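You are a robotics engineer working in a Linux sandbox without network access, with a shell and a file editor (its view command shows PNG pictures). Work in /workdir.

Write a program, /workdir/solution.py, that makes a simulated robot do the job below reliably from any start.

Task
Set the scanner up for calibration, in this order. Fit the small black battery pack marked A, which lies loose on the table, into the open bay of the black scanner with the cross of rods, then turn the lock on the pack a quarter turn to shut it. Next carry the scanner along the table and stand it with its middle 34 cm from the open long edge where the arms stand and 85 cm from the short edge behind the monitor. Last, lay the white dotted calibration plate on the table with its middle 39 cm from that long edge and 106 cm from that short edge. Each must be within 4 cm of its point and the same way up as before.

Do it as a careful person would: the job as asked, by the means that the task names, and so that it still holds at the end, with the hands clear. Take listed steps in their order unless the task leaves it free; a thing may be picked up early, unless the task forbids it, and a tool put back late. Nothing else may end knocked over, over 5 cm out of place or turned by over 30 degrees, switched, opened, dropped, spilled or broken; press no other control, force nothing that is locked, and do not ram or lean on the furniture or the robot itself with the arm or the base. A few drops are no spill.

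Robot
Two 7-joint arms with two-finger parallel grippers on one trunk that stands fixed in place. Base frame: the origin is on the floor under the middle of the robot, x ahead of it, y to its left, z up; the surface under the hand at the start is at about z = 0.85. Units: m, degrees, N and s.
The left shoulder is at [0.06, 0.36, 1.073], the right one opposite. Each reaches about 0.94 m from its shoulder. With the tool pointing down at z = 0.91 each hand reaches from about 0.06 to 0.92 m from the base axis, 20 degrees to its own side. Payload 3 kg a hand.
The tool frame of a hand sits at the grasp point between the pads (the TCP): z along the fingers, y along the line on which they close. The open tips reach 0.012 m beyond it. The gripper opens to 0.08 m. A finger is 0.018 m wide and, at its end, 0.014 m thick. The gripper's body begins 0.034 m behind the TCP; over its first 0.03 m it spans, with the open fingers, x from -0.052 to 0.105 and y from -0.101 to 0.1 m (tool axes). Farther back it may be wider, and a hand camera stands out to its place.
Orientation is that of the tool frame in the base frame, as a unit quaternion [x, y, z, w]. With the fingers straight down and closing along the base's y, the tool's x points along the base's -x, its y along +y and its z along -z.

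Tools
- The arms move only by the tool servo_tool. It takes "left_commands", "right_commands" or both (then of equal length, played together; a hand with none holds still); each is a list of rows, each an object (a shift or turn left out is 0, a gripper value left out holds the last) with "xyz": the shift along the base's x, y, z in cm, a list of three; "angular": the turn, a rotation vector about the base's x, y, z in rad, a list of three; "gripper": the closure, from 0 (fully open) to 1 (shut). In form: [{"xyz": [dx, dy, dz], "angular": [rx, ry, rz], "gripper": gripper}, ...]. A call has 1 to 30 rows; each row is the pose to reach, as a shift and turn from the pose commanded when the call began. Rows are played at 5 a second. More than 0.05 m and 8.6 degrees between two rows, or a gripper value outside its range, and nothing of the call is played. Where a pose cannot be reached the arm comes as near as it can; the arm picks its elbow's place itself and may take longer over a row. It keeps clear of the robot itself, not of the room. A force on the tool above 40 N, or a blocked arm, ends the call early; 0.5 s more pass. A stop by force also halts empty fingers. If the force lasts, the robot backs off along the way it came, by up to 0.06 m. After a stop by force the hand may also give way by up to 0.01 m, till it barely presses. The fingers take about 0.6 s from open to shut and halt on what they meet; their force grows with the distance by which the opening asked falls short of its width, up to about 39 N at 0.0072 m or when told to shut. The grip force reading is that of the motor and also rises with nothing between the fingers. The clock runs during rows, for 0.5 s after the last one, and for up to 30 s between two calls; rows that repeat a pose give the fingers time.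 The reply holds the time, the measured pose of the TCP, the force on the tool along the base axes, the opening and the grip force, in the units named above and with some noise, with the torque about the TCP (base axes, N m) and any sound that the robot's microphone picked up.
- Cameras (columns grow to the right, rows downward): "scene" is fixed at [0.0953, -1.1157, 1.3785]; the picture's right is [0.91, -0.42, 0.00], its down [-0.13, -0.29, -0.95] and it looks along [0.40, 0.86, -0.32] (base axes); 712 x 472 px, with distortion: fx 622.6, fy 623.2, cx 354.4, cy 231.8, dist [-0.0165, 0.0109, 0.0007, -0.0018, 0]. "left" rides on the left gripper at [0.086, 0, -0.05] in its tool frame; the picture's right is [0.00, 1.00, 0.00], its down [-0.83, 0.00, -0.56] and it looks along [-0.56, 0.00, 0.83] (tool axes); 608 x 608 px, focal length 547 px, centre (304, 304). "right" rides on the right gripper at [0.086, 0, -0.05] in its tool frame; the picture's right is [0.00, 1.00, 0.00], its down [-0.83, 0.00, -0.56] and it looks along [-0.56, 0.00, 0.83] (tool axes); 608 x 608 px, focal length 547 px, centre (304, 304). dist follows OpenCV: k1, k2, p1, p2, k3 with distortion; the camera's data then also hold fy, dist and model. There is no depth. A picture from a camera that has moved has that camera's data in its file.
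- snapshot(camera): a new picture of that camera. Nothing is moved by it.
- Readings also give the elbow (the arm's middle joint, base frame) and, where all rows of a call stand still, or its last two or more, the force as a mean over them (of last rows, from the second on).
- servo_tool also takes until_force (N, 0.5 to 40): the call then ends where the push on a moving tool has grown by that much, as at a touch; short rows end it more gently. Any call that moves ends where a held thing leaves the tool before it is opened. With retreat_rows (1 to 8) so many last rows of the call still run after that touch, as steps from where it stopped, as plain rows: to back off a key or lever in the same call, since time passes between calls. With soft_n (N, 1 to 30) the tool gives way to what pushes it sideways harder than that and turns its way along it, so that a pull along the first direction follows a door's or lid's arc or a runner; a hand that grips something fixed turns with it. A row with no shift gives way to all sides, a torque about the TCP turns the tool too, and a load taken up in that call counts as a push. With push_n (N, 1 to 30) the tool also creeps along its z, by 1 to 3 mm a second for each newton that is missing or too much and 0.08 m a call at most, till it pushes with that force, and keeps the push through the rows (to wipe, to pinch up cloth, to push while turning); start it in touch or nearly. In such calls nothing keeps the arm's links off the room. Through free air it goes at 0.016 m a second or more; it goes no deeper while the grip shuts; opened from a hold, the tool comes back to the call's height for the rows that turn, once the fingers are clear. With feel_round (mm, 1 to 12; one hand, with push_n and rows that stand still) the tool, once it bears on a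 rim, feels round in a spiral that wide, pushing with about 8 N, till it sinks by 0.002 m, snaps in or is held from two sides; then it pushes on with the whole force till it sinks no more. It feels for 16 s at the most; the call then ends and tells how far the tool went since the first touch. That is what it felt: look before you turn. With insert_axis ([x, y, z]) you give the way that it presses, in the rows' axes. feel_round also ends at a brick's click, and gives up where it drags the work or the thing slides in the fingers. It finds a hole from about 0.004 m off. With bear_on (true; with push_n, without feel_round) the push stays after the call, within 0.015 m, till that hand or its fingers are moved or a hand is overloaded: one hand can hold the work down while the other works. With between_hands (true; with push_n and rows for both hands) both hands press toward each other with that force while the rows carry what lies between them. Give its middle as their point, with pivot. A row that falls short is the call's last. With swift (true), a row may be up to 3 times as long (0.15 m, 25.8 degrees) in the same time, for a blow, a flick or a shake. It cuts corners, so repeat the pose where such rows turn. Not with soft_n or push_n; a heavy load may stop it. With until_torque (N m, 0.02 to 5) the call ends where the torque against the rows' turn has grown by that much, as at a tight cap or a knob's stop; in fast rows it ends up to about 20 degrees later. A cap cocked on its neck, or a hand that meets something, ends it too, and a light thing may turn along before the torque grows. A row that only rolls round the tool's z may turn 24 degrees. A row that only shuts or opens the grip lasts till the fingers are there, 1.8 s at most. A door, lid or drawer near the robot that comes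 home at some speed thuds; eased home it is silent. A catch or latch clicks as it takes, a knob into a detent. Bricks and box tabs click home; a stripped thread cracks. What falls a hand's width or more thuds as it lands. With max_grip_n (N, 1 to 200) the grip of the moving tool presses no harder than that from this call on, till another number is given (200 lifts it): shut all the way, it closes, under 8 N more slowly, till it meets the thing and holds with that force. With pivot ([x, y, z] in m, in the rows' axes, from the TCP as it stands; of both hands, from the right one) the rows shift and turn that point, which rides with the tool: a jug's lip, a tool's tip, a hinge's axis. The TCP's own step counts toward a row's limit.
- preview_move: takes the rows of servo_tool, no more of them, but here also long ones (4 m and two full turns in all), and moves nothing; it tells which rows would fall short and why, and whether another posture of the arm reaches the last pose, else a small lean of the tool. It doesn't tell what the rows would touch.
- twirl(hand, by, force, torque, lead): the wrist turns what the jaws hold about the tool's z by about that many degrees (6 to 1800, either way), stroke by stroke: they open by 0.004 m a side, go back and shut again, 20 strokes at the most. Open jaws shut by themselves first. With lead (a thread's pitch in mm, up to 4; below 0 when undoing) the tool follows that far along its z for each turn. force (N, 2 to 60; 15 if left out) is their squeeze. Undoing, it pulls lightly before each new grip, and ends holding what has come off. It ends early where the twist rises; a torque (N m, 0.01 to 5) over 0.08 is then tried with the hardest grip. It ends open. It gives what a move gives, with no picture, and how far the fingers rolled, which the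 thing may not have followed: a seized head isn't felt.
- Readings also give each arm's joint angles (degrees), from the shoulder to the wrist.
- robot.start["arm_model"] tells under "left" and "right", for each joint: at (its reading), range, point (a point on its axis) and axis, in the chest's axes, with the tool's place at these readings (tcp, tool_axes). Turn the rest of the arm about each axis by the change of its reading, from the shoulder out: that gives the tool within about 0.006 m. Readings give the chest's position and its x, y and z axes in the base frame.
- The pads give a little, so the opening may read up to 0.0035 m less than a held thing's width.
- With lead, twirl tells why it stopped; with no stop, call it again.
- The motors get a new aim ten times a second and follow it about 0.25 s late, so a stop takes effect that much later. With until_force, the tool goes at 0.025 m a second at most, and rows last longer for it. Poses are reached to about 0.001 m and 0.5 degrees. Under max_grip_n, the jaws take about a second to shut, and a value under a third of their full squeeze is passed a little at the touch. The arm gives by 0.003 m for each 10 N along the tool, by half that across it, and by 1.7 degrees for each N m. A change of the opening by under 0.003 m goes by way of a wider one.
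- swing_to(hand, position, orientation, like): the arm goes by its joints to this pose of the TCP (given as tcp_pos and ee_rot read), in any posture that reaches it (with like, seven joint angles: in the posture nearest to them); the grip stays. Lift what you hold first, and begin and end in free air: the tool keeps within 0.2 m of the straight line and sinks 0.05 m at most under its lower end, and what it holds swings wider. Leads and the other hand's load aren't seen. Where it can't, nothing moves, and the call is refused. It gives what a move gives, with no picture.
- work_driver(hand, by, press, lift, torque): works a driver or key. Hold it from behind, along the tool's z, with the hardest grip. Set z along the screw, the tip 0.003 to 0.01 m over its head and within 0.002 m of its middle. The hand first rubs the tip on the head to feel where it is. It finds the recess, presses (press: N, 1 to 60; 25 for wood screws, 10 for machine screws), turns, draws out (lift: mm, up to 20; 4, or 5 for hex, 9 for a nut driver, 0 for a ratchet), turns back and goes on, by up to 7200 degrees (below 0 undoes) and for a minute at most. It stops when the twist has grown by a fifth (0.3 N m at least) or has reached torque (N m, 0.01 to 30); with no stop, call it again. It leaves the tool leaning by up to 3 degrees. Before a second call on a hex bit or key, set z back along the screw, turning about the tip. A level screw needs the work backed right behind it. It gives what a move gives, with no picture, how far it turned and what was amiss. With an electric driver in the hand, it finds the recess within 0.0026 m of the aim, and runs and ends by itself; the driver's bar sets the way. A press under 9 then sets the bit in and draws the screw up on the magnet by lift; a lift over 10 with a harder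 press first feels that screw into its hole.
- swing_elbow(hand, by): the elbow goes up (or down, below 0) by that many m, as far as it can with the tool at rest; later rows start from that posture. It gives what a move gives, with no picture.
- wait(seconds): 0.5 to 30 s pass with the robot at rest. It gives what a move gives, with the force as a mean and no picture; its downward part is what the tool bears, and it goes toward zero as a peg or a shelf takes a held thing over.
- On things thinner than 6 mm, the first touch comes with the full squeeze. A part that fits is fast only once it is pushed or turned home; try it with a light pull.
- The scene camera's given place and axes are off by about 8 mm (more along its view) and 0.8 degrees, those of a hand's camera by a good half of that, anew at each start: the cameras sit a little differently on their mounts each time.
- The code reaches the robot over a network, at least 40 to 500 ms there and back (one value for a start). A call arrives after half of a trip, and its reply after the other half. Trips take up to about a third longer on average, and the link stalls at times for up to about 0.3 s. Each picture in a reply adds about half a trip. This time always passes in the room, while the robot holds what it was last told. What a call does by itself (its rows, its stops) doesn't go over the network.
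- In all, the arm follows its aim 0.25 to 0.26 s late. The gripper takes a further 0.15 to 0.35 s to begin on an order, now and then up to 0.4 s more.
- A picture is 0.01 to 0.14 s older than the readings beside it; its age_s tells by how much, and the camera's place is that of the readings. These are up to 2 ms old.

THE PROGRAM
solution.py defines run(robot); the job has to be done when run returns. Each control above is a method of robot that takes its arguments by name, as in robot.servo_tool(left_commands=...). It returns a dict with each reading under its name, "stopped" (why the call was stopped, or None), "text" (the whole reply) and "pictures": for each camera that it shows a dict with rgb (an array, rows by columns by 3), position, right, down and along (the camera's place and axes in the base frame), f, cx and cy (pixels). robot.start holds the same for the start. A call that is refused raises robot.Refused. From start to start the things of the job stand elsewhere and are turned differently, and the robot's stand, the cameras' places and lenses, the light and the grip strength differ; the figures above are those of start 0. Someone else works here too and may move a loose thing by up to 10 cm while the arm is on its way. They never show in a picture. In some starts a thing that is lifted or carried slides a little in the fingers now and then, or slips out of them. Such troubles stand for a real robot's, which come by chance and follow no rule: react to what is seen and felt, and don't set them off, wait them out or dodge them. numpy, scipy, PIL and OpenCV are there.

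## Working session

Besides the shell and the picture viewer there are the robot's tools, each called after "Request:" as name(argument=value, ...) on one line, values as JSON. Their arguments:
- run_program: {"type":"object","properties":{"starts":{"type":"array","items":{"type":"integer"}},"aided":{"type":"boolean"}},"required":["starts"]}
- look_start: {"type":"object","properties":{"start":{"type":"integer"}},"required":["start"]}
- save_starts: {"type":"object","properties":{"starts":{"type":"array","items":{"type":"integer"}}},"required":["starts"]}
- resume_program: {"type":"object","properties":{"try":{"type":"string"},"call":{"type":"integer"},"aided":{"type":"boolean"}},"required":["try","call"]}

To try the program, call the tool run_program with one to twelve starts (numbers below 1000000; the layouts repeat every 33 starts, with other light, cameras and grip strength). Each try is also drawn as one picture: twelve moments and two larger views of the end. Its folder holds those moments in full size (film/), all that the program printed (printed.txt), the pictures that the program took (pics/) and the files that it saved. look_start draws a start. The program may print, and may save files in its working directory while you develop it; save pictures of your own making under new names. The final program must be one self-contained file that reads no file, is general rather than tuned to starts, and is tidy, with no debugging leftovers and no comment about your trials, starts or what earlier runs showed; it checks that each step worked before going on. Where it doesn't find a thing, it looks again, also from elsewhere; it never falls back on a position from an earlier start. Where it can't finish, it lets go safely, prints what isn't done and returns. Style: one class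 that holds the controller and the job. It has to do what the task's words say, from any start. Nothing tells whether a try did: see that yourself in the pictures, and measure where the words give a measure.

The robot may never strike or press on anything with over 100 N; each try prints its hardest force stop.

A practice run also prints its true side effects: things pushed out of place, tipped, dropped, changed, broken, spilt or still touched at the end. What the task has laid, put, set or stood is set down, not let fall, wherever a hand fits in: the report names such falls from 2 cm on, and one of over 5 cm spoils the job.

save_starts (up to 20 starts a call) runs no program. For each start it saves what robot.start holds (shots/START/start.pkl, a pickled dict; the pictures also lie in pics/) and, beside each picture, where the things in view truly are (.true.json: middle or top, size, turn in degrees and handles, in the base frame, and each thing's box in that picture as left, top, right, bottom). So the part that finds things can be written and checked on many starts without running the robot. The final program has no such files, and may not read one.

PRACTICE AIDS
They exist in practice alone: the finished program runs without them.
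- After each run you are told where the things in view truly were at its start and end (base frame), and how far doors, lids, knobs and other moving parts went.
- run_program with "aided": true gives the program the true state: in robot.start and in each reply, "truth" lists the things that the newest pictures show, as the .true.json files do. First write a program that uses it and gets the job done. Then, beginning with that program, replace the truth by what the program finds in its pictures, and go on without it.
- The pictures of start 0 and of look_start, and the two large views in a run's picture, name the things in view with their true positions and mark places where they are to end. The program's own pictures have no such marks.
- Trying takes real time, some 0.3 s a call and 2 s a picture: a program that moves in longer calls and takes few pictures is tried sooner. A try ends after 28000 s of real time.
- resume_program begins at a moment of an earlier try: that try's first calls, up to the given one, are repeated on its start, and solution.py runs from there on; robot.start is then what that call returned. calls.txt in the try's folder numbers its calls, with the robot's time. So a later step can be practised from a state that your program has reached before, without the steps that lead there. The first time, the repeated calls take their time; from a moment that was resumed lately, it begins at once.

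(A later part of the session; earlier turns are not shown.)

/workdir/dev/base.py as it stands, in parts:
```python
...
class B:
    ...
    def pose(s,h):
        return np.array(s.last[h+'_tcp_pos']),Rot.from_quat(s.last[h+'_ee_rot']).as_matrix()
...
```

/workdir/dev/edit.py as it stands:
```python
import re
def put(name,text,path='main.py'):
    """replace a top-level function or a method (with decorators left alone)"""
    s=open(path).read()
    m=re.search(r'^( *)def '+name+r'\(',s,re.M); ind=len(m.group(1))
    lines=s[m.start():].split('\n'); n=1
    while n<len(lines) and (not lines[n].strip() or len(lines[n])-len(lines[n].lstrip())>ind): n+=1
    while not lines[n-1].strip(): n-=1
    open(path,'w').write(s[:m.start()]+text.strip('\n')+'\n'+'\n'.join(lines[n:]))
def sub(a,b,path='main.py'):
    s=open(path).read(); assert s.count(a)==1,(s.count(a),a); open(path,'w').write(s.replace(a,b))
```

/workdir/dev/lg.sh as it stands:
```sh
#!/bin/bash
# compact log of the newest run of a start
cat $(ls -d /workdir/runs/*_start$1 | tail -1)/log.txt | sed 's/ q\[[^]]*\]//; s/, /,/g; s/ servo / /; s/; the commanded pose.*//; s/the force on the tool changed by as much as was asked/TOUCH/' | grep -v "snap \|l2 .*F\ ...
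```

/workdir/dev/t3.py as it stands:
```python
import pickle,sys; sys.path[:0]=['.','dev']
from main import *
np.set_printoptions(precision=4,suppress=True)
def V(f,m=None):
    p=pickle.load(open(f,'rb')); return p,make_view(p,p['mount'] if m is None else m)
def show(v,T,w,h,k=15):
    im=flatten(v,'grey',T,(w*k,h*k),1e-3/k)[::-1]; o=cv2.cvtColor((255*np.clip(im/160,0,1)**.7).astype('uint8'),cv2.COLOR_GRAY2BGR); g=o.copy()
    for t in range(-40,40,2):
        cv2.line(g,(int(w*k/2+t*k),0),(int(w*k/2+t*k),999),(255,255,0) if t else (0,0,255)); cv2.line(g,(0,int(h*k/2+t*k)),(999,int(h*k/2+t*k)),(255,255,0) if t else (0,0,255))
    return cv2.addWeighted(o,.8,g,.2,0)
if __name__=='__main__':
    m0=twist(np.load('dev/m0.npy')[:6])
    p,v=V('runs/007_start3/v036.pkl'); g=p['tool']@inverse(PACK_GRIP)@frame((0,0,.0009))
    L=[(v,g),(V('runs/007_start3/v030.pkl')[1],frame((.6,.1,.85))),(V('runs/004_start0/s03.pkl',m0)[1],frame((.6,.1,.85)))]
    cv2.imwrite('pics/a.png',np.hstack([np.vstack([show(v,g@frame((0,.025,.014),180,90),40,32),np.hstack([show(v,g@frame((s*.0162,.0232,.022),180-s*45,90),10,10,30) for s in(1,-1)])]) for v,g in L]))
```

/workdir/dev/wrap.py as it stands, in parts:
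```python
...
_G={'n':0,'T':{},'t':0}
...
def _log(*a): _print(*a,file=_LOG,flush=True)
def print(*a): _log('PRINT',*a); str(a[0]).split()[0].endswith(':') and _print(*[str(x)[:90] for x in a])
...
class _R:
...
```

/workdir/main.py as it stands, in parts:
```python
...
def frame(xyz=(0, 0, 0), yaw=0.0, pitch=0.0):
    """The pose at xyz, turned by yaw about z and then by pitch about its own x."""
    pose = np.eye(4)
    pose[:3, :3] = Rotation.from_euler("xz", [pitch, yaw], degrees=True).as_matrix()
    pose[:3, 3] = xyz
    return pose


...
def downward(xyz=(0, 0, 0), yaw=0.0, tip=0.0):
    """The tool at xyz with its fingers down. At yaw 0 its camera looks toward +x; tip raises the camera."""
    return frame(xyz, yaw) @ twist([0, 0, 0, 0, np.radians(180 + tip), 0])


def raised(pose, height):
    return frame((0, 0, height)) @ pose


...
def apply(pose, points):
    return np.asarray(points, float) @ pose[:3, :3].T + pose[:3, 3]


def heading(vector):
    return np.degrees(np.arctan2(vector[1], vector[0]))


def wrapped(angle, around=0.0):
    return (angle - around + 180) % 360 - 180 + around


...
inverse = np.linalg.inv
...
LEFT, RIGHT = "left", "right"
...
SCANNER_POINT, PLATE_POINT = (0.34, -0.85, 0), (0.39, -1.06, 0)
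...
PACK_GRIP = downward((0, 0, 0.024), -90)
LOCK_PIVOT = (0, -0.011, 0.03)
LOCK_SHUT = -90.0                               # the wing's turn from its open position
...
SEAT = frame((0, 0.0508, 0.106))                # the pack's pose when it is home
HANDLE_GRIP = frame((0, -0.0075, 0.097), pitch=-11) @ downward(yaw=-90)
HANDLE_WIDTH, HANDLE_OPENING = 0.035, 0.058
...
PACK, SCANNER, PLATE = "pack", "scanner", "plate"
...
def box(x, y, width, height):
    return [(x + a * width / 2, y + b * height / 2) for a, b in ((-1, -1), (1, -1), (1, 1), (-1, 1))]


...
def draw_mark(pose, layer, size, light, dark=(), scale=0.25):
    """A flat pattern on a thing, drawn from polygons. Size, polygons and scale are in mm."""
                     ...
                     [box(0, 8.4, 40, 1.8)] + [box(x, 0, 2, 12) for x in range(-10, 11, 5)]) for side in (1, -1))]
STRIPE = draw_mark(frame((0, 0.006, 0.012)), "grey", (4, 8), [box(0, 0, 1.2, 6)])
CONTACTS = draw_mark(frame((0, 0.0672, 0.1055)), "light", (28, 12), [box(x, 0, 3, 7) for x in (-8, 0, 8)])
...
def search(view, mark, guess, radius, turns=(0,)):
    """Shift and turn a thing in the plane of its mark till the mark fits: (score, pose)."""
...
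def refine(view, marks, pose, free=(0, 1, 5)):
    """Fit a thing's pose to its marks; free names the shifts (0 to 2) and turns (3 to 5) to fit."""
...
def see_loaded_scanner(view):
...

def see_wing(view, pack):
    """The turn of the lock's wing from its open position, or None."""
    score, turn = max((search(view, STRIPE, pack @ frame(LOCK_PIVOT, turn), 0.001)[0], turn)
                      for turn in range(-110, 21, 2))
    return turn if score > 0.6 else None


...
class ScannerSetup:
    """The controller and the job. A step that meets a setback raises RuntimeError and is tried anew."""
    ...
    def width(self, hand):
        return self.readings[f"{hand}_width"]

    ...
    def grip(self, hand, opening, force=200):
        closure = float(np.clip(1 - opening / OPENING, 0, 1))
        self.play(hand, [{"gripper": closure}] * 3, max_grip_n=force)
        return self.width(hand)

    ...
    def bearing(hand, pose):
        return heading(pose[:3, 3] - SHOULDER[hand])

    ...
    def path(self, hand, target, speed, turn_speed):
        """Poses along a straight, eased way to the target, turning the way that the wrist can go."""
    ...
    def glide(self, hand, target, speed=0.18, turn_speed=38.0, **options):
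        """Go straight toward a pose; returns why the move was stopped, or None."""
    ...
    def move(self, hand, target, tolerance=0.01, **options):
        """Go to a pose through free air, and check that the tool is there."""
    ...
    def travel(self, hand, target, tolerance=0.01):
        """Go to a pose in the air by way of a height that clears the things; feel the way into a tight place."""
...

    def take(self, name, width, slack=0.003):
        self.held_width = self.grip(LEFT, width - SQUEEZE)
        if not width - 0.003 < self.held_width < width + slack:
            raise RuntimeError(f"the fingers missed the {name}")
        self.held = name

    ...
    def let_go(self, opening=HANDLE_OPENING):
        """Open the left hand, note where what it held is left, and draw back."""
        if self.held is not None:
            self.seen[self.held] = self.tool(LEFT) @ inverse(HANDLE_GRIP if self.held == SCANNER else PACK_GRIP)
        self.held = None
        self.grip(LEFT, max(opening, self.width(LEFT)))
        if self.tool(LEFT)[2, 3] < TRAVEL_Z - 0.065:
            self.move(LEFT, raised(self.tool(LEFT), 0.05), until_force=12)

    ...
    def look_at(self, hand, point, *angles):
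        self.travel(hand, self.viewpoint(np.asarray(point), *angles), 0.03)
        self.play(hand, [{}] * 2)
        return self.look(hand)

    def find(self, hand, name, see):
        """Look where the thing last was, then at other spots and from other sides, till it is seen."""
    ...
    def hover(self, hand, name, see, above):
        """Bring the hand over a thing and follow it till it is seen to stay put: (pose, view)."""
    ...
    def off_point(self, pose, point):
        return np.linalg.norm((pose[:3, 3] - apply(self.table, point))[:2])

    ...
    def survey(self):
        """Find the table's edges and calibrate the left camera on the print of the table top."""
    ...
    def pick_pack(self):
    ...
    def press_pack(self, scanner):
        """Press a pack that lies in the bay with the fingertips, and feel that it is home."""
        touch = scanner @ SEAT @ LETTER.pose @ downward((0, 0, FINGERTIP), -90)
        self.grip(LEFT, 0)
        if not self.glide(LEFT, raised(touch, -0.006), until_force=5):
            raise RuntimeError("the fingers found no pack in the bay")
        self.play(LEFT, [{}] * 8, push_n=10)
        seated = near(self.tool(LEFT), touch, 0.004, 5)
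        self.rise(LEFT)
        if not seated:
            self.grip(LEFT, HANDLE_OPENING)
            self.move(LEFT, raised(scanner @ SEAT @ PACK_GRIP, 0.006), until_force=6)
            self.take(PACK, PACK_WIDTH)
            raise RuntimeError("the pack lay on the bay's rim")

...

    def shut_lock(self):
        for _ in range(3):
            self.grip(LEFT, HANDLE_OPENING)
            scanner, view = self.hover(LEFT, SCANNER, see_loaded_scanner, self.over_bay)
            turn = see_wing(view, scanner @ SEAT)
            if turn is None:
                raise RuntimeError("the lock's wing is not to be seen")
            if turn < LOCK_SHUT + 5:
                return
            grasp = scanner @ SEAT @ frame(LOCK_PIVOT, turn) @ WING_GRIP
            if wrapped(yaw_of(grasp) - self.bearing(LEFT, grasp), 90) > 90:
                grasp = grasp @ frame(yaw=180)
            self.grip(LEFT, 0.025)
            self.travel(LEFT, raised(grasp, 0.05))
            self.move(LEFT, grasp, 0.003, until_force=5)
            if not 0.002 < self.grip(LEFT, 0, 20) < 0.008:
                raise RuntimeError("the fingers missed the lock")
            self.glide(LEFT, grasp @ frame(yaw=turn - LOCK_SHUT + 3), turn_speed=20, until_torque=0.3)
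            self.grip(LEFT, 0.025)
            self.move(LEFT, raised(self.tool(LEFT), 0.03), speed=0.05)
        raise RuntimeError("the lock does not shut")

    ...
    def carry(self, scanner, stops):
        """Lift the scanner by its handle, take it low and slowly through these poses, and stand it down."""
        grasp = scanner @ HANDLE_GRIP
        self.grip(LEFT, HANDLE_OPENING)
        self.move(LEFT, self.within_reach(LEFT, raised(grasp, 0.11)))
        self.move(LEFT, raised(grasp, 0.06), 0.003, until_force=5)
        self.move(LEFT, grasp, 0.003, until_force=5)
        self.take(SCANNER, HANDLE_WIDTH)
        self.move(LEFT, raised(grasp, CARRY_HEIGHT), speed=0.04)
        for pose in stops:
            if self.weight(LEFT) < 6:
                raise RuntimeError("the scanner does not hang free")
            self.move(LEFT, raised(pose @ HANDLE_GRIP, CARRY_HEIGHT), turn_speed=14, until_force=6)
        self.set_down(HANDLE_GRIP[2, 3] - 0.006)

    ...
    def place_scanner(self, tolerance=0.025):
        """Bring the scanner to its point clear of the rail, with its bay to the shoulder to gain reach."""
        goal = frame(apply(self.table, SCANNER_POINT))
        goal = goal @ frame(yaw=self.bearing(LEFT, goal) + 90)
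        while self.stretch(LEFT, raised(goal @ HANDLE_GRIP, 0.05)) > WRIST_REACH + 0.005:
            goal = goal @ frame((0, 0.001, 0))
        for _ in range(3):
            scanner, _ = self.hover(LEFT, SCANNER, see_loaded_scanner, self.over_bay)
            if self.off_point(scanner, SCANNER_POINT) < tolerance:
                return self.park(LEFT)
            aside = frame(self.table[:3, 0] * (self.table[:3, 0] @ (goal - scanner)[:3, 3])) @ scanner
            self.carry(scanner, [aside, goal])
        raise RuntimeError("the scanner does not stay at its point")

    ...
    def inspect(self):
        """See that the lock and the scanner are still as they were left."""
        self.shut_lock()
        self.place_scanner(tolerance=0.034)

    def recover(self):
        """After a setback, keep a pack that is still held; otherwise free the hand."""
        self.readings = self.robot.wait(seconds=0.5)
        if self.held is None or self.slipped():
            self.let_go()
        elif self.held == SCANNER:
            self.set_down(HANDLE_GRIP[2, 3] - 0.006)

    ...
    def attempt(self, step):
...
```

Request:
run_program(starts=[12,18,25,27,28,30,31,32], aided=true)

```text
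start 12: the program ran to its end; ended at 304 s after 124 calls; force stops 0; side effects: none; picture: runs/016_start12/film.png
truly, at the start (base frame, m): laser scanner middle [0.716, 0.383, 0.939], turned -76.0 degrees; scanner battery lock middle [0.6, 0.039, 0.885], turned to 90.0 degrees (shut 0.0, open 90.0); scanning table middle top [0.775, -0.12, 0.85], turned 0.0 degrees; calibration plate middle [0.598, -0.374, 0.858], turned 99.0 degrees; scanning table near end top [0.78, -0.28, 0.85], turned 0.0 degrees; upright monitor middle [0.64, 0.661, 1.185], turned 0.0 degrees; battery pack middle [0.6, 0.05, 0.865], turned 0.0 degrees
truly, at the end (base frame, m): laser scanner middle [0.726, -0.071, 0.939], turned 52.0 degrees; scanner battery lock middle [0.695, -0.047, 0.992], turned to -0.0 degrees (shut 0.0, open 90.0); scanning table middle top [0.775, -0.12, 0.85], turned 0.0 degrees; calibration plate middle [0.77, -0.277, 0.858], turned 99.0 degrees; scanning table near end top [0.78, -0.28, 0.85], turned 0.0 degrees; upright monitor middle [0.64, 0.661, 1.185], turned 0.0 degrees; battery pack middle [0.686, -0.04, 0.971], turned 54.0 degrees
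truly, parts that move: scanner battery lock turns from 0 (shut) to 90 (open) degrees: 90 at the start, -0 to 90 on the way, -0 at the end; scan button slides from 0 (shut) to 3 (open) mm: -0 at the start, -0 to -0 on the way, -0 at the end; mode dial turns from -55 (shut) to 55 (open) degrees: -55 at the start, -55 to -55 on the way, -55 at the end; clear button slides from 0 (shut) to 3 (open) mm: -0 at the start, -0 to -0 on the way, -0 at the end; print button slides from 0 (shut) to 3 (open) mm: -0 at the start, -0 to -0 on the way, -0 at the end; gauge lifting lever turns from 0 (shut) to 70 (open) degrees: -0 at the start, -0 to -0 on the way, -0 at the end; light button slides from 0 (shut) to 3 (open) mm: -0 at the start, -0 to -0 on the way, -0 at the end; cell top drawer slides from 0 (shut) to 400 (open) mm: 0 at the start, 0 to 0 on the way, 0 at the end
Done: the pack is locked in, and the scanner and the plate are at their points.

start 18: the program ran to its end; ended at 229 s after 105 calls; force stops 0; side effects: none; picture: runs/016_start18/film.png
truly, at the start (base frame, m): laser scanner middle [0.774, 0.35, 0.939], turned 108.0 degrees; scanner battery lock middle [0.6, 0.039, 0.885], turned to 90.0 degrees (shut 0.0, open 90.0); scanning table middle top [0.775, -0.12, 0.85], turned 0.0 degrees; calibration plate middle [0.809, -0.467, 0.858], turned -35.0 degrees; scanning table near end top [0.78, -0.28, 0.85], turned 0.0 degrees; battery pack middle [0.6, 0.05, 0.865], turned 0.0 degrees
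truly, at the end (base frame, m): laser scanner middle [0.73, -0.071, 0.939], turned 57.0 degrees; scanner battery lock middle [0.697, -0.05, 0.992], turned to 0.0 degrees (shut 0.0, open 90.0); scanning table middle top [0.775, -0.12, 0.85], turned 0.0 degrees; calibration plate middle [0.78, -0.28, 0.858], turned -35.0 degrees; scanning table near end top [0.78, -0.28, 0.85], turned 0.0 degrees; upright monitor middle [0.64, 0.661, 1.185], turned 0.0 degrees; battery pack middle [0.687, -0.044, 0.971], turned 56.0 degrees
truly, parts that move: scanner battery lock turns from 0 (shut) to 90 (open) degrees: 90 at the start, -0 to 90 on the way, 0 at the end; scan button slides from 0 (shut) to 3 (open) mm: -0 at the start, -0 to -0 on the way, -0 at the end; clear button slides from 0 (shut) to 3 (open) mm: -0 at the start, -0 to -0 on the way, -0 at the end; mode dial turns from -55 (shut) to 55 (open) degrees: -55 at the start, -55 to -55 on the way, -55 at the end; print button slides from 0 (shut) to 3 (open) mm: -0 at the start, -0 to -0 on the way, -0 at the end; zero button slides from 0 (shut) to 3 (open) mm: -0 at the start, -0 to -0 on the way, -0 at the end; gauge lifting lever turns from 0 (shut) to 70 (open) degrees: -0 at the start, -0 to -0 on the way, -0 at the end; gauge plunger slides from 0 (shut) to 28 (open) mm: -0 at the start, -0 to -0 on the way, -0 at the end
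Done: the pack is locked in, and the scanner and the plate are at their points.

start 25: the program ran to its end; ended at 329 s after 160 calls; force stops 0; side effects: none; picture: runs/016_start25/film.png
truly, at the start (base frame, m): laser scanner middle [0.725, 0.379, 0.939], turned -30.0 degrees; scanner battery lock middle [0.6, 0.039, 0.885], turned to 90.0 degrees (shut 0.0, open 90.0); scanning table middle top [0.775, -0.12, 0.85], turned 0.0 degrees; calibration plate middle [0.868, -0.299, 0.858], turned 106.0 degrees; scanning table near end top [0.78, -0.28, 0.85], turned 0.0 degrees; upright monitor middle [0.64, 0.661, 1.185], turned 0.0 degrees
truly, at the end (base frame, m): laser scanner middle [0.729, -0.07, 0.939], turned 57.0 degrees; scanner battery lock middle [0.696, -0.049, 0.992], turned to 4.8 degrees (shut 0.0, open 90.0); scanning table middle top [0.775, -0.12, 0.85], turned 0.0 degrees; calibration plate middle [0.785, -0.276, 0.858], turned 106.0 degrees; scanning table near end top [0.78, -0.28, 0.85], turned 0.0 degrees; upright monitor middle [0.64, 0.661, 1.185], turned 0.0 degrees; battery pack middle [0.687, -0.043, 0.971], turned 57.0 degrees
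truly, parts that move: scanner battery lock turns from 0 (shut) to 90 (open) degrees: 90 at the start, -0 to 90 on the way, 4.8 at the end; scan button slides from 0 (shut) to 3 (open) mm: -0 at the start, -0 to -0 on the way, -0 at the end; mode dial turns from -55 (shut) to 55 (open) degrees: -55 at the start, -55 to -55 on the way, -55 at the end; clear button slides from 0 (shut) to 3 (open) mm: -0 at the start, -0 to -0 on the way, -0 at the end; zero button slides from 0 (shut) to 3 (open) mm: -0 at the start, -0 to -0 on the way, -0 at the end; gauge lifting lever turns from 0 (shut) to 70 (open) degrees: -0 at the start, -0 to -0 on the way, -0 at the end; gauge plunger slides from 0 (shut) to 28 (open) mm: -0 at the start, -0 to -0 on the way, -0 at the end; rotary table switch turns from 0 (shut) to 90 (open) degrees: 0 at the start, 0 to 0 on the way, 0 at the end
place_scanner: the scanner slipped out of the fingers
place_scanner: stopped in row 19 (left hand): the force on the tool changed by as much as 
place_scanner: stopped in row 14 (left hand): the force on the tool changed by as much as 
Done: the pack is locked in, and the scanner and the plate are at their points.

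start 27: the program ran to its end; ended at 285 s after 124 calls; force stops 0; side effects: none; picture: runs/016_start27/film.png
truly, at the start (base frame, m): laser scanner middle [0.751, 0.419, 0.939], turned -137.0 degrees; scanner battery lock middle [0.6, 0.089, 0.885], turned to 90.0 degrees (shut 0.0, open 90.0); scanning table middle top [0.775, -0.07, 0.85], turned 0.0 degrees; calibration plate middle [0.892, -0.335, 0.858], turned 114.0 degrees; scanning table near end top [0.78, -0.23, 0.85], turned 0.0 degrees; battery pack middle [0.6, 0.1, 0.865], turned 0.0 degrees
truly, at the end (base frame, m): laser scanner middle [0.73, -0.018, 0.939], turned 60.0 degrees; scanner battery lock middle [0.696, 0.001, 0.992], turned to 0.0 degrees (shut 0.0, open 90.0); scanning table middle top [0.775, -0.07, 0.85], turned 0.0 degrees; calibration plate middle [0.78, -0.224, 0.858], turned 114.0 degrees; scanning table near end top [0.78, -0.23, 0.85], turned 0.0 degrees; upright monitor middle [0.64, 0.711, 1.185], turned 0.0 degrees; scan button middle [0.722, -0.55, 0.904], slid to -0.0 (shut 0.0, open 0.003); clear button middle [0.722, -0.595, 0.904], slid to -0.0 (shut 0.0, open 0.003)
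truly, parts that move: scanner battery lock turns from 0 (shut) to 90 (open) degrees: 90 at the start, -0 to 90 on the way, 0 at the end; scan button slides from 0 (shut) to 3 (open) mm: -0 at the start, -0 to -0 on the way, -0 at the end; mode dial turns from -55 (shut) to 55 (open) degrees: -55 at the start, -55 to -55 on the way, -55 at the end; zero button slides from 0 (shut) to 3 (open) mm: -0 at the start, -0 to -0 on the way, -0 at the end; gauge plunger slides from 0 (shut) to 28 (open) mm: -0 at the start, -0 to -0 on the way, -0 at the end; rotary table switch turns from 0 (shut) to 90 (open) degrees: 0 at the start, 0 to 0 on the way, 0 at the end; cell top drawer slides from 0 (shut) to 400 (open) mm: 0 at the start, 0 to 0 on the way, 0 at the end; clear button slides from 0 (shut) to 3 (open) mm: -0 at the start, -0 to -0 on the way, -0 at the end
Done: the pack is locked in, and the scanner and the plate are at their points.

start 28: the program ran to its end; ended at 275 s after 125 calls; force stops 0; side effects: none; picture: runs/016_start28/film.png
truly, at the start (base frame, m): laser scanner middle [0.757, 0.388, 0.939], turned -149.0 degrees; scanner battery lock middle [0.6, 0.089, 0.885], turned to 90.0 degrees (shut 0.0, open 90.0); scanning table middle top [0.775, -0.07, 0.85], turned 0.0 degrees; calibration plate middle [0.616, -0.285, 0.858], turned -113.0 degrees; scanning table near end top [0.78, -0.23, 0.85], turned 0.0 degrees; battery pack middle [0.6, 0.1, 0.865], turned 0.0 degrees
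truly, at the end (base frame, m): laser scanner middle [0.734, -0.022, 0.939], turned 60.0 degrees; scanner battery lock middle [0.699, -0.002, 0.992], turned to 0.0 degrees (shut 0.0, open 90.0); scanning table middle top [0.775, -0.07, 0.85], turned 0.0 degrees; calibration plate middle [0.775, -0.231, 0.858], turned -111.0 degrees; scanning table near end top [0.78, -0.23, 0.85], turned 0.0 degrees; scan button middle [0.722, -0.55, 0.904], slid to -0.0 (shut 0.0, open 0.003)
truly, parts that move: scanner battery lock turns from 0 (shut) to 90 (open) degrees: 90 at the start, -0 to 90 on the way, 0 at the end; scan button slides from 0 (shut) to 3 (open) mm: -0 at the start, -0 to -0 on the way, -0 at the end; clear button slides from 0 (shut) to 3 (open) mm: -0 at the start, -0 to -0 on the way, -0 at the end; mode dial turns from -55 (shut) to 55 (open) degrees: -55 at the start, -55 to -55 on the way, -55 at the end; zero button slides from 0 (shut) to 3 (open) mm: -0 at the start, -0 to -0 on the way, -0 at the end
fit_pack: the pack slipped out of the fingers
Done: the pack is locked in, and the scanner and the plate are at their points.

start 30: the program ran to its end; ended at 217 s after 106 calls; force stops 0; side effects: none; picture: runs/016_start30/film.png
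truly, at the start (base frame, m): laser scanner middle [0.724, 0.375, 0.939], turned 114.0 degrees; scanner battery lock middle [0.6, 0.039, 0.885], turned to 90.0 degrees (shut 0.0, open 90.0); scanning table middle top [0.775, -0.12, 0.85], turned 0.0 degrees; calibration plate middle [0.668, -0.401, 0.858], turned 155.0 degrees; scanning table near end top [0.78, -0.28, 0.85], turned 0.0 degrees; battery pack middle [0.6, 0.05, 0.865], turned 0.0 degrees
truly, at the end (base frame, m): laser scanner middle [0.731, -0.069, 0.939], turned 58.0 degrees; scanner battery lock middle [0.697, -0.048, 0.992], turned to 0.0 degrees (shut 0.0, open 90.0); scanning table middle top [0.775, -0.12, 0.85], turned 0.0 degrees; calibration plate middle [0.782, -0.28, 0.858], turned 155.0 degrees; scanning table near end top [0.78, -0.28, 0.85], turned 0.0 degrees; upright monitor middle [0.64, 0.661, 1.185], turned 0.0 degrees; battery pack middle [0.688, -0.042, 0.971], turned 57.0 degrees
truly, parts that move: scanner battery lock turns from 0 (shut) to 90 (open) degrees: 90 at the start, -0 to 90 on the way, 0 at the end; scan button slides from 0 (shut) to 3 (open) mm: -0 at the start, -0 to -0 on the way, -0 at the end; mode dial turns from -55 (shut) to 55 (open) degrees: -55 at the start, -55 to -55 on the way, -55 at the end; clear button slides from 0 (shut) to 3 (open) mm: -0 at the start, -0 to -0 on the way, -0 at the end; gauge plunger slides from 0 (shut) to 28 (open) mm: -0 at the start, -0 to -0 on the way, -0 at the end
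Done: the pack is locked in, and the scanner and the plate are at their points.

start 31: the program ran to its end; ended at 227 s after 105 calls; force stops 0; side effects: none; picture: runs/016_start31/film.png
truly, at the start (base frame, m): laser scanner middle [0.7, 0.329, 0.939], turned 57.0 degrees; scanner battery lock middle [0.55, 0.039, 0.885], turned to 90.0 degrees (shut 0.0, open 90.0); scanning table middle top [0.725, -0.12, 0.85], turned 0.0 degrees; calibration plate middle [0.655, -0.323, 0.858], turned 158.0 degrees; scanning table near end top [0.73, -0.28, 0.85], turned 0.0 degrees; upright monitor middle [0.59, 0.661, 1.185], turned 0.0 degrees; battery pack middle [0.55, 0.05, 0.865], turned 0.0 degrees
truly, at the end (base frame, m): laser scanner middle [0.684, -0.07, 0.939], turned 55.0 degrees; scanner battery lock middle [0.651, -0.048, 0.992], turned to 0.0 degrees (shut 0.0, open 90.0); scanning table middle top [0.725, -0.12, 0.85], turned 0.0 degrees; calibration plate middle [0.732, -0.276, 0.858], turned 158.0 degrees; scanning table near end top [0.73, -0.28, 0.85], turned 0.0 degrees; upright monitor middle [0.59, 0.661, 1.185], turned 0.0 degrees; scan button middle [0.672, -0.6, 0.904], slid to -0.0 (shut 0.0, open 0.003); battery pack middle [0.642, -0.041, 0.971], turned 54.0 degrees
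truly, parts that move: scanner battery lock turns from 0 (shut) to 90 (open) degrees: 90 at the start, -0 to 90 on the way, 0 at the end; scan button slides from 0 (shut) to 3 (open) mm: -0 at the start, -0 to -0 on the way, -0 at the end; mode dial turns from -55 (shut) to 55 (open) degrees: -55 at the start, -55 to -55 on the way, -55 at the end; cell top drawer slides from 0 (shut) to 400 (open) mm: 0 at the start, 0 to 0 on the way, 0 at the end
Done: the pack is locked in, and the scanner and the plate are at their points.

start 32: the program ran to its end; ended at 235 s after 106 calls; force stops 0; side effects: none; picture: runs/016_start32/film.png
truly, at the start (base frame, m): laser scanner middle [0.681, 0.404, 0.939], turned 133.0 degrees; scanner battery lock middle [0.55, 0.089, 0.885], turned to 90.0 degrees (shut 0.0, open 90.0); scanning table middle top [0.725, -0.07, 0.85], turned 0.0 degrees; calibration plate middle [0.626, -0.263, 0.858], turned 121.0 degrees; scanning table near end top [0.73, -0.23, 0.85], turned 0.0 degrees; upright monitor middle [0.59, 0.711, 1.185], turned 0.0 degrees; battery pack middle [0.55, 0.1, 0.865], turned 0.0 degrees; pressed steel rail middle [0.92, 0.025, 0.937], turned -2.0 degrees
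truly, at the end (base frame, m): laser scanner middle [0.678, -0.019, 0.939], turned 59.0 degrees; scanner battery lock middle [0.645, 0.001, 0.992], turned to 0.0 degrees (shut 0.0, open 90.0); scanning table middle top [0.725, -0.07, 0.85], turned 0.0 degrees; calibration plate middle [0.732, -0.235, 0.858], turned 121.0 degrees; scanning table near end top [0.73, -0.23, 0.85], turned 0.0 degrees; upright monitor middle [0.59, 0.711, 1.185], turned 0.0 degrees; scan button middle [0.672, -0.55, 0.904], slid to -0.0 (shut 0.0, open 0.003); clear button middle [0.672, -0.595, 0.904], slid to -0.0 (shut 0.0, open 0.003); mode dial middle [0.722, -0.57, 0.911], turned to -55.0 degrees (shut -55.0, open 55.0); battery pack middle [0.635, 0.007, 0.971], turned 59.0 degrees
truly, parts that move: scanner battery lock turns from 0 (shut) to 90 (open) degrees: 90 at the start, -0 to 90 on the way, 0 at the end; scan button slides from 0 (shut) to 3 (open) mm: -0 at the start, -0 to -0 on the way, -0 at the end; mode dial turns from -55 (shut) to 55 (open) degrees: -55 at the start, -55 to -55 on the way, -55 at the end; zero button slides from 0 (shut) to 3 (open) mm: -0 at the start, -0 to -0 on the way, -0 at the end; gauge plunger slides from 0 (shut) to 28 (open) mm: -0 at the start, -0 to -0 on the way, -0 at the end; clear button slides from 0 (shut) to 3 (open) mm: -0 at the start, -0 to -0 on the way, -0 at the end
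Done: the pack is locked in, and the scanner and the plate are at their points.
```

```bash
cd /workdir && dev/lg.sh 12 | tail -32 | cut -c1-170; echo =====; dev/lg.sh 25 | grep -v "battery pack" | sed -n '/TRUE lock 0\|TRUE lock -0/,/Done/p' | grep -B2 -A1 "TRUE lock\|see_wing\|PRINT" | cut -c1-170
```

```text
   SEE see_plate [ 0.7789 -0.2759  0.858 ] yaw 100.0 tilt 0.0 err [8.9 1.1 0. ] 1.0 (0.2s)
#106 t=261.9 r10 [0.45,-0.36,1.1744] y-0.2 l0.2 F[-0.3,-0.8,-0.5] Tz-0.05 w0.0  
#107 t=263.4 l3 [0.4498,0.3596,1.1749] y0.1 l0.3 F[0.15,0.2,-0.09] Tz-0.02 w0.0584 {'max_grip_n': 200} 
#108 t=267.5 l17 [0.6852,-0.0407,1.0745] y-33.1 l0.3 F[0.3,0.2,0.4] Tz-0.03 w0.0584  
   SEE see_loaded_scanner [ 0.7277 -0.068   0.939 ] yaw 56.8 tilt 0.0 err [-0.3  0.   0. ] -0.2 (0.5s)
   SEE see_wing -84 (0.0s)
#110 t=270.3 l3 [0.6852,-0.0406,1.0745] y-33.1 l0.3 F[-0.13,-0.12,-0.01] Tz-0.02 w0.0252 {'max_grip_n': 200} 
#111 t=274.1 l15 [0.6945,-0.0468,1.0745] y-117.3 l0.0 F[-0.7,0.3,0.2] Tz0.02 w0.0252  
#112 t=275.7 l4 [0.6951,-0.0468,1.0545] y-117.2 l0.0 F[-0.1,0.0,0.8] Tz0.03 w0.0252  
#113 t=279.3 l14 [0.6948,-0.0458,1.0043] y-117.2 l0.0 F[0.0,0.0,0.3] Tz-0.02 w0.0252 {'until_force': 5} 
#114 t=282.4 l3 [0.6952,-0.046,1.0045] y-117.1 l0.2 F[1.88,-0.41,0.06] Tz0.03 w0.0035 {'max_grip_n': 20} 
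      TRUE laser scanner [0.728,-0.068,0.94] 57.0 0
      TRUE lock 4.4
      TRUE battery pack [0.686,-0.04,0.971] 59.0 0
#115 t=284.4 l6 [0.6946,-0.0465,1.0046] y-126.0 l0.1 F[2.3,-3.3,1.3] Tz0.04 w0.0035 {'until_torque': 0.3} 
      TRUE laser scanner [0.726,-0.071,0.94] 52.0 0
      TRUE lock -0.0
      TRUE battery pack [0.686,-0.04,0.971] 54.0 0
#116 t=286.0 l3 [0.694,-0.0459,1.0039] y-126.0 l0.3 F[0.46,-0.43,0.17] Tz-0.01 w0.0254 {'max_grip_n': 200} 
      TRUE laser scanner [0.726,-0.071,0.939] 52.0 0
      TRUE battery pack [0.686,-0.04,0.971] 54.0 0
#117 t=288.2 l7 [0.6942,-0.046,1.0334] y-126.0 l0.3 F[0.9,-0.2,0.2] Tz-0.01 w0.0254  
#118 t=290.0 l3 [0.6942,-0.046,1.0334] y-126.0 l0.3 F[-0.1,0.02,-0.15] Tz0.0 w0.0583 {'max_grip_n': 200} 
#119 t=291.8 l5 [0.694,-0.0463,1.0755] y-126.0 l0.3 F[0.8,-0.3,-0.8] Tz0.04 w0.0583  
#120 t=295.8 l16 [0.6851,-0.0406,1.0745] y-33.0 l0.3 F[0.0,-0.8,-0.3] Tz0.02 w0.0583  
   SEE see_loaded_scanner [ 0.7256 -0.0713  0.939 ] yaw 52.5 tilt 0.0 err [-0.4 -0.3  0. ] 0.5 (0.5s)
   SEE see_wing -86 (0.0s)
#122 t=298.4 l4 [0.6849,-0.041,1.0745] y-37.4 l0.2 F[0.0,-0.1,0.0] Tz-0.01 w0.0583  
   SEE see_loaded_scanner [ 0.7261 -0.0713  0.939 ] yaw 52.6 tilt 0.0 err [ 0.1 -0.3  0. ] 0.6 (0.6s)
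#124 t=303.6 l17 [0.4492,0.3606,1.1753] y0.1 l0.2 F[0.2,0.3,-0.3] Tz0.0 w0.0583  
PRINT Done: the pack is locked in,and the scanner and the plate are at their points.
RESULT scanner 4 plate 10 packz 0.971 lock -0.0 t 303.6
=====
      TRUE lock -0.0
#59 t=119.0 l3 [0.8032,0.4068,1.0039] y-26.1 l0.3 F[0.57,-0.24,0.04] Tz0.0 w0.0253 {'max_grip_n': 200} 
--
#63 t=127.8 l15 [0.8069,0.4176,1.0754] y-113.3 l0.2 F[-0.5,0.1,-0.5] Tz0.01 w0.0585  
   SEE see_loaded_scanner [0.7867 0.3698 0.939 ] yaw -25.5 tilt 0.0 err [-0.3 -0.2  0. ] 0.5 (0.5s)
   SEE see_wing -88 (0.0s)
#65 t=129.7 l4 [0.8085,0.4152,1.0751] y-115.4 l0.2 F[-0.7,0.4,0.6] Tz0.02 w0.0585  
--
#72 t=145.2 l7 [0.7835,0.3634,0.9714] y-115.3 l11.2 F[-0.7,-0.4,-0.4] Tz-0.02 w0.0276  ['stopped in row 7 (left hand): the held thing left the tool
      TRUE laser scanner [0.787,0.375,0.939] -24.0 0
PRINT place_scanner: the scanner slipped out of the fingers
#73 t=146.2 wait l0 [0.7835,0.3634,0.9714] y-115.3 l11.2 F[-0.21,0.06,-0.01] Tz0.04 w0.0276 {'seconds': 0.5} 
--
#92 t=193.4 l23 [0.733,0.0598,0.9727] y-56.9 l11.1 F[0.1,0.9,0.8] Tz0.02 w0.0352 {'until_force': 6} ["stopped in row 19 (left hand): TOUCH
      TRUE laser scanner [0.73,0.063,0.939] 33.0 0
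      TRUE lock 4.8
PRINT place_scanner: stopped in row 19 (left hand): TOUCH
#93 t=194.4 wait l0 [0.7331,0.0601,0.9717] y-56.4 l11.3 F[-0.04,-0.34,0.11] Tz0.01 w0.0302 {'seconds': 0.5} 
--
#110 t=226.6 l30 [0.734,0.0021,0.9739] y-46.4 l11.4 F[-0.3,0.5,0.1] Tz0.0 w0.0366 {'until_force': 6} ["stopped in row 14 (left hand): TOUCH
      TRUE laser scanner [0.729,0.004,0.939] 43.0 0
PRINT place_scanner: stopped in row 14 (left hand): TOUCH
#111 t=227.6 wait l0 [0.7346,0.0023,0.9721] y-46.4 l11.4 F[0.0,-0.27,0.11] Tz0.0 w0.0269 {'seconds': 0.5} 
--
#156 t=322.4 l17 [0.6861,-0.0443,1.0718] y-33.0 l0.3 F[-0.1,0.5,0.0] Tz0.02 w0.0579  
   SEE see_loaded_scanner [ 0.7305 -0.071   0.939 ] yaw 57.2 tilt 0.0 err [ 1.5 -1.   0. ] 0.2 (0.5s)
   SEE see_wing -88 (0.0s)
#158 t=324.4 l4 [0.6867,-0.0453,1.074] y-33.0 l0.3 F[0.2,-0.6,-0.2] Tz-0.02 w0.0579  
   SEE see_loaded_scanner [ 0.7304 -0.0707  0.939 ] yaw 57.2 tilt 0.0 err [ 1.4 -0.7  0. ] 0.2 (0.5s)
#160 t=329.0 l17 [0.4492,0.359,1.1763] y-0.1 l0.3 F[0.1,-0.2,0.1] Tz0.02 w0.0579  
PRINT Done: the pack is locked in,and the scanner and the plate are at their points.
```

```bash
cd /workdir && cat > dev/t11.py <<'EOF'
import sys,glob,re; sys.path[:0]=['.','dev']
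from t3 import *
def wings():
    out=[]
    for f in sorted(glob.glob('runs/01[2367]_*/log.txt')):
        n=None; lock=90
        for l in open(f):
            if 'snap left' in l: n=int(l.split()[0][1:])
            if 'TRUE lock' in l: lock=float(l.split()[-1])
            if 'SEE see_wing' in l: out.append((f"{f[:-7]}v{n:03d}.pkl",lock-90,l.split()[2]))
    return out
if __name__=='__main__':
    W=wings(); D=[]
    for f,t,m in W:
        p,v=V(f); D.append((f,t,m,see_loaded_scanner(v)@SEAT))
    pickle.dump(D,open('dev/wings.pkl','wb'))
    print([(round(t),m) for f,t,m in W])
    ims=[show(V(f)[1],T@frame((0,-.011,.042)),36,44,6) for f,t,m,T in D[-21:]]
    cv2.imwrite('pics/a.png',np.vstack([np.hstack(ims[i:i+7]) for i in (0,7,14)]))
EOF
python dev/t11.py
```

```text
[(0, '-2'), (-90, '-90'), (0, '0'), (0, '0'), (-90, '-90'), (0, '-2'), (-90, '-90'), (0, '-2'), (-90, '-92'), (0, '-2'), (-90, '-86'), (0, '0'), (-90, '-92'), (0, '-2'), (-90, '-86'), (0, '0'), (-90, '-90'), (0, '2'), (-90, '-88'), (0, '-2'), (-90, '-88'), (0, '2'), (-90, '-86'), (0, '-2'), (-90, '-92'), (0, '0'), (-90, '-92'), (0, '-2'), (-90, '-88'), (0, '2'), (-90, '-92'), (0, '-2'), (-90, '-92'), (0, '0'), (-90, '-94'), (0, '-2'), (-90, '-88'), (0, '0'), (-90, '-92'), (0, '2'), (-90, '-92'), (0, '2'), (-90, '-88'), (0, '2'), (-90, '-86'), (0, '2'), (-90, '-90'), (-90, '-84'), (-90, '-86'), (0, '0'), (-90, '-92'), (-90, '-86'), (0, '0'), (-90, '-88'), (-85, '-88'), (0, '-2'), (-90, '-92'), (-90, '-88'), (0, '-2'), (-90, '-90'), (-90, '-88'), (0, '0'), (-90, '-90'), (-90, '-86'), (0, '-2'), (-90, '-92'), (-90, '-90'), (0, '0'), (-90, '-86'), (-90, '-88')]
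```

View /workdir/pics/a.png

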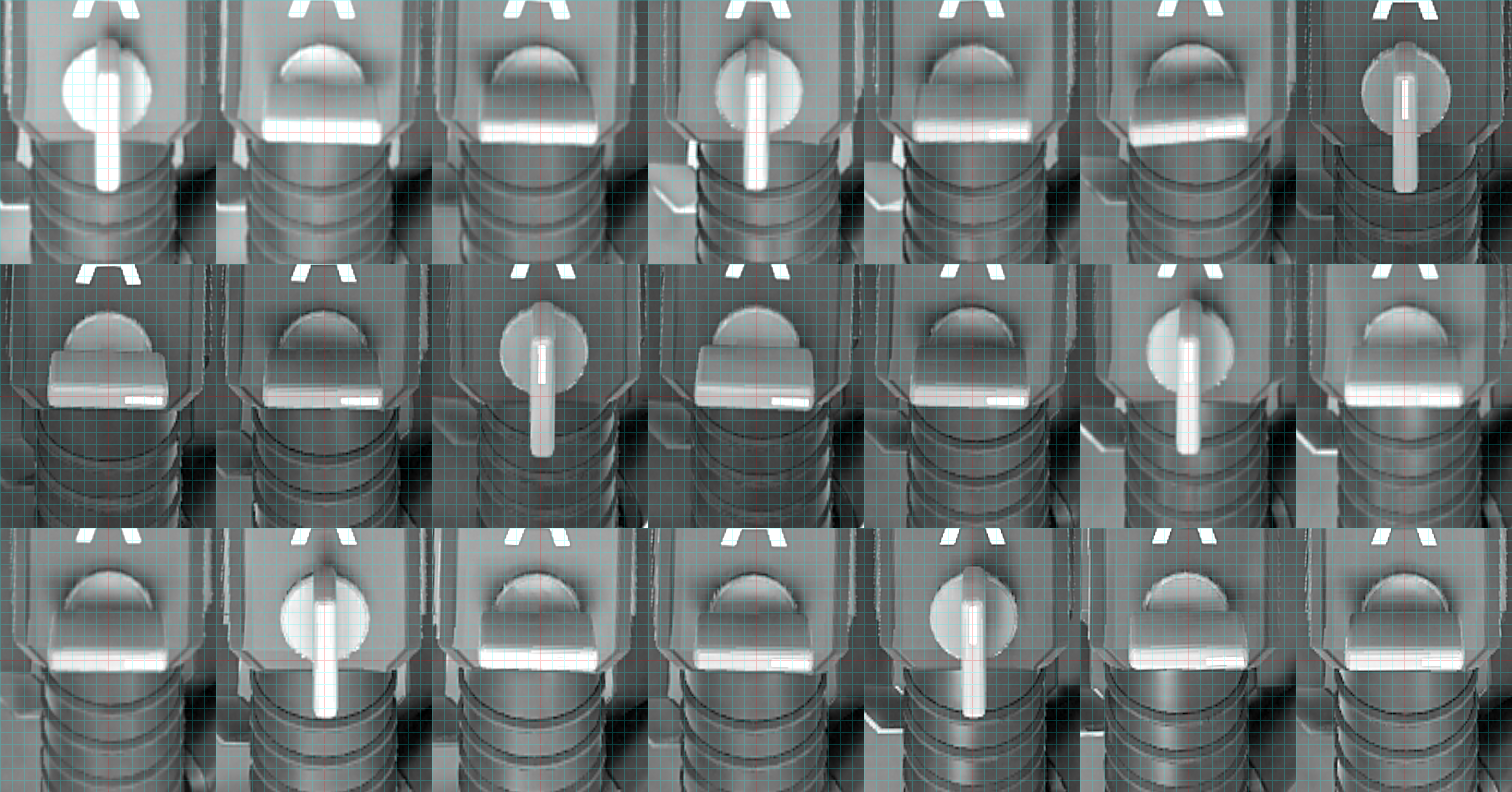

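```bash
cd /workdir && cat > dev/t12.py <<'EOF'
import sys; sys.path[:0]=['.','dev']
from t3 import *
D=pickle.load(open('dev/wings.pkl','rb')); VS=[V(f)[1] for f,*_ in D]
for size,w in(((8,16),3.6),((8,24),3.6),((7,17),3.2)):
    WING=draw_mark(frame((0,0,.012)),'grey',size,[box(0,0,w,20)]); E=[]
    for (f,t,m,T),v in zip(D,VS):
        base=T@frame(LOCK_PIVOT)
        s,P=search(v,WING,base,.0015,range(-110,21,5)); P=refine(v,[WING],P); a=heading((inverse(base)@P)[:3,0]); E.append((t,a-t,s))
    E=np.array(E)
    for k in (E[:,0]>-45,E[:,0]<-45): print(size,E[k,1].mean().round(1),E[k,1].min().round(1),E[k,1].max().round(1),E[k,2].min().round(2))
EOF
python dev/t12.py
```

```text
(8, 16) 0.0 -1.4 0.8 0.81
(8, 16) -0.8 -3.1 1.9 0.84
(8, 24) -0.0 -1.0 0.9 0.76
(8, 24) -0.7 -2.9 2.0 0.85
(7, 17) 0.0 -0.8 0.9 0.81
(7, 17) -0.9 -3.3 1.7 0.82
```

```bash
cd /workdir && python - <<'EOF'
import sys; sys.path.insert(0,'dev')
from edit import *
sub('''STRIPE = draw_mark(frame((0, 0.006, 0.012)), "grey", (4, 8), [box(0, 0, 1.2, 6)])''','''WING = draw_mark(frame((0, 0, 0.012)), "grey", (8, 24), [box(0, 0, 3.6, 20)])''')
put('see_wing','''def see_wing(view, pack):
    """The turn of the lock's wing from its open position, or None."""
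    score, lock = search(view, WING, pack @ frame(LOCK_PIVOT), 0.0015, range(-110, 21, 5))
    return heading((inverse(pack) @ refine(view, [WING], lock))[:3, 0]) if score > 0.55 else None
''')
sub("def shut_lock(self):","def shut_lock(self, tolerance=4):")
sub("if turn < LOCK_SHUT + 5:","if turn < LOCK_SHUT + tolerance:")
sub("        self.shut_lock()\n","        self.shut_lock(tolerance=7)\n")
sub('''            scanner, _ = self.hover(LEFT, SCANNER, see_loaded_scanner, self.over_bay)
            if self.off_point(scanner, SCANNER_POINT) < tolerance:''','''            scanner = self.shut_lock(tolerance=6)
            if self.off_point(scanner, SCANNER_POINT) < tolerance:''')
sub('''    def shut_lock(self, tolerance=4):
''','''    def shut_lock(self, tolerance=4):
        """Look at the lock and turn it, till it is seen to be shut; returns the scanner's pose."""
''')
sub('''LOCK_SHUT + tolerance:
                return
''','''LOCK_SHUT + tolerance:
                return scanner
''')
sub("        self.shut_lock(tolerance=7)\n","")
sub('''            self.grip(LEFT, HANDLE_OPENING)
            scanner, view = self.hover(LEFT, SCANNER, see_loaded''','''            self.open_to(HANDLE_OPENING)
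            scanner, view = self.hover(LEFT, SCANNER, see_loaded''')
sub("        self.grip(LEFT, max(opening, self.width(LEFT)))\n","        self.open_to(opening)\n")
sub('''        grasp = scanner @ HANDLE_GRIP
        self.grip(LEFT, HANDLE_OPENING)''','''        grasp = scanner @ HANDLE_GRIP
        self.grip(LEFT, HANDLE_OPENING)''')
sub('''    def take(self, name''','''    def open_to(self, opening):
        if self.width(LEFT) < opening - 0.003:
            self.grip(LEFT, opening)

    def take(self, name''')
EOF
cat > dev/only.py <<'EOF'

def run(robot):
    job=_G['job']=ScannerSetup(_R(robot)); job.survey()
    sc,_=job.hover(LEFT,SCANNER,see_scanner,job.over_bay)
    mode=MODES[min(MODES,key=lambda y:abs(wrapped(y-_G['T']['laser scanner']['yaw'])))]
    def flip(yaw,spot,dy=0):
        c=np.array(_G['T']['battery pack']['centre']); job.grip(LEFT,.08)
        g=downward((c[0],c[1],max(c[2]+.003,.872)),yaw,-22); job.travel(LEFT,raised(g,.05)); job.move(LEFT,g,until_force=6); job.grip(LEFT,0)
        job.move(LEFT,raised(g,.07))
        p=apply(job.table,(*spot,.02)); endyaw=job.bearing(LEFT,frame(p))-90+dy
        e=downward(p,endyaw,54)
        job.glide(LEFT,raised(e,.06)); job.glide(LEFT,e,until_force=5); job.grip(LEFT,.08); job.glide(LEFT,raised(e,.1)); job.move(LEFT,downward(e[:3,3]+(0,0,.2),endyaw))
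        job.look_at(LEFT,p,0,.33)
        return endyaw
    try:
        if mode[0]=='flip':
            job.find(LEFT,PACK,see_loose_pack); yaw=_G['T']['battery pack']['yaw']+mode[1]
            for spot in mode[2:]: yaw=flip(yaw,spot)
        elif mode[0]=='drop':
            job.pick_pack(); sc,_=job.hover(LEFT,SCANNER,see_scanner,job.over_bay)
            job.move(LEFT,sc@SEAT@frame(mode[1],mode[2])@PACK_GRIP); job.grip(LEFT,.05); job.let_go()
    except RuntimeError as e: print('setup:',e); job.recover()
    _log('SETUP DONE',mode,_G['n']); print('mode:',mode)
    job.attempt(job.fit_pack) or job.attempt(job.withdraw)
    _log('END',_G['T']['battery pack'])
MODES={39:('flip',0,(.34,-.72)),-119:('flip',-90,(.2,-.75),(.36,-.7)),108:('drop',(0,0,.095),0),-90:('drop',(0,0,.02),0),
       140:('drop',(.012,.01,.095),8),-149:('drop',(.06,-.02,.095),20),27:('drop',(-.03,0,.095),-10),-30:('drop',(-.05,-.07,.095),30)}
EOF
cat main.py dev/wrap.py dev/only.py > solution.py
```

```text
(no output)
```

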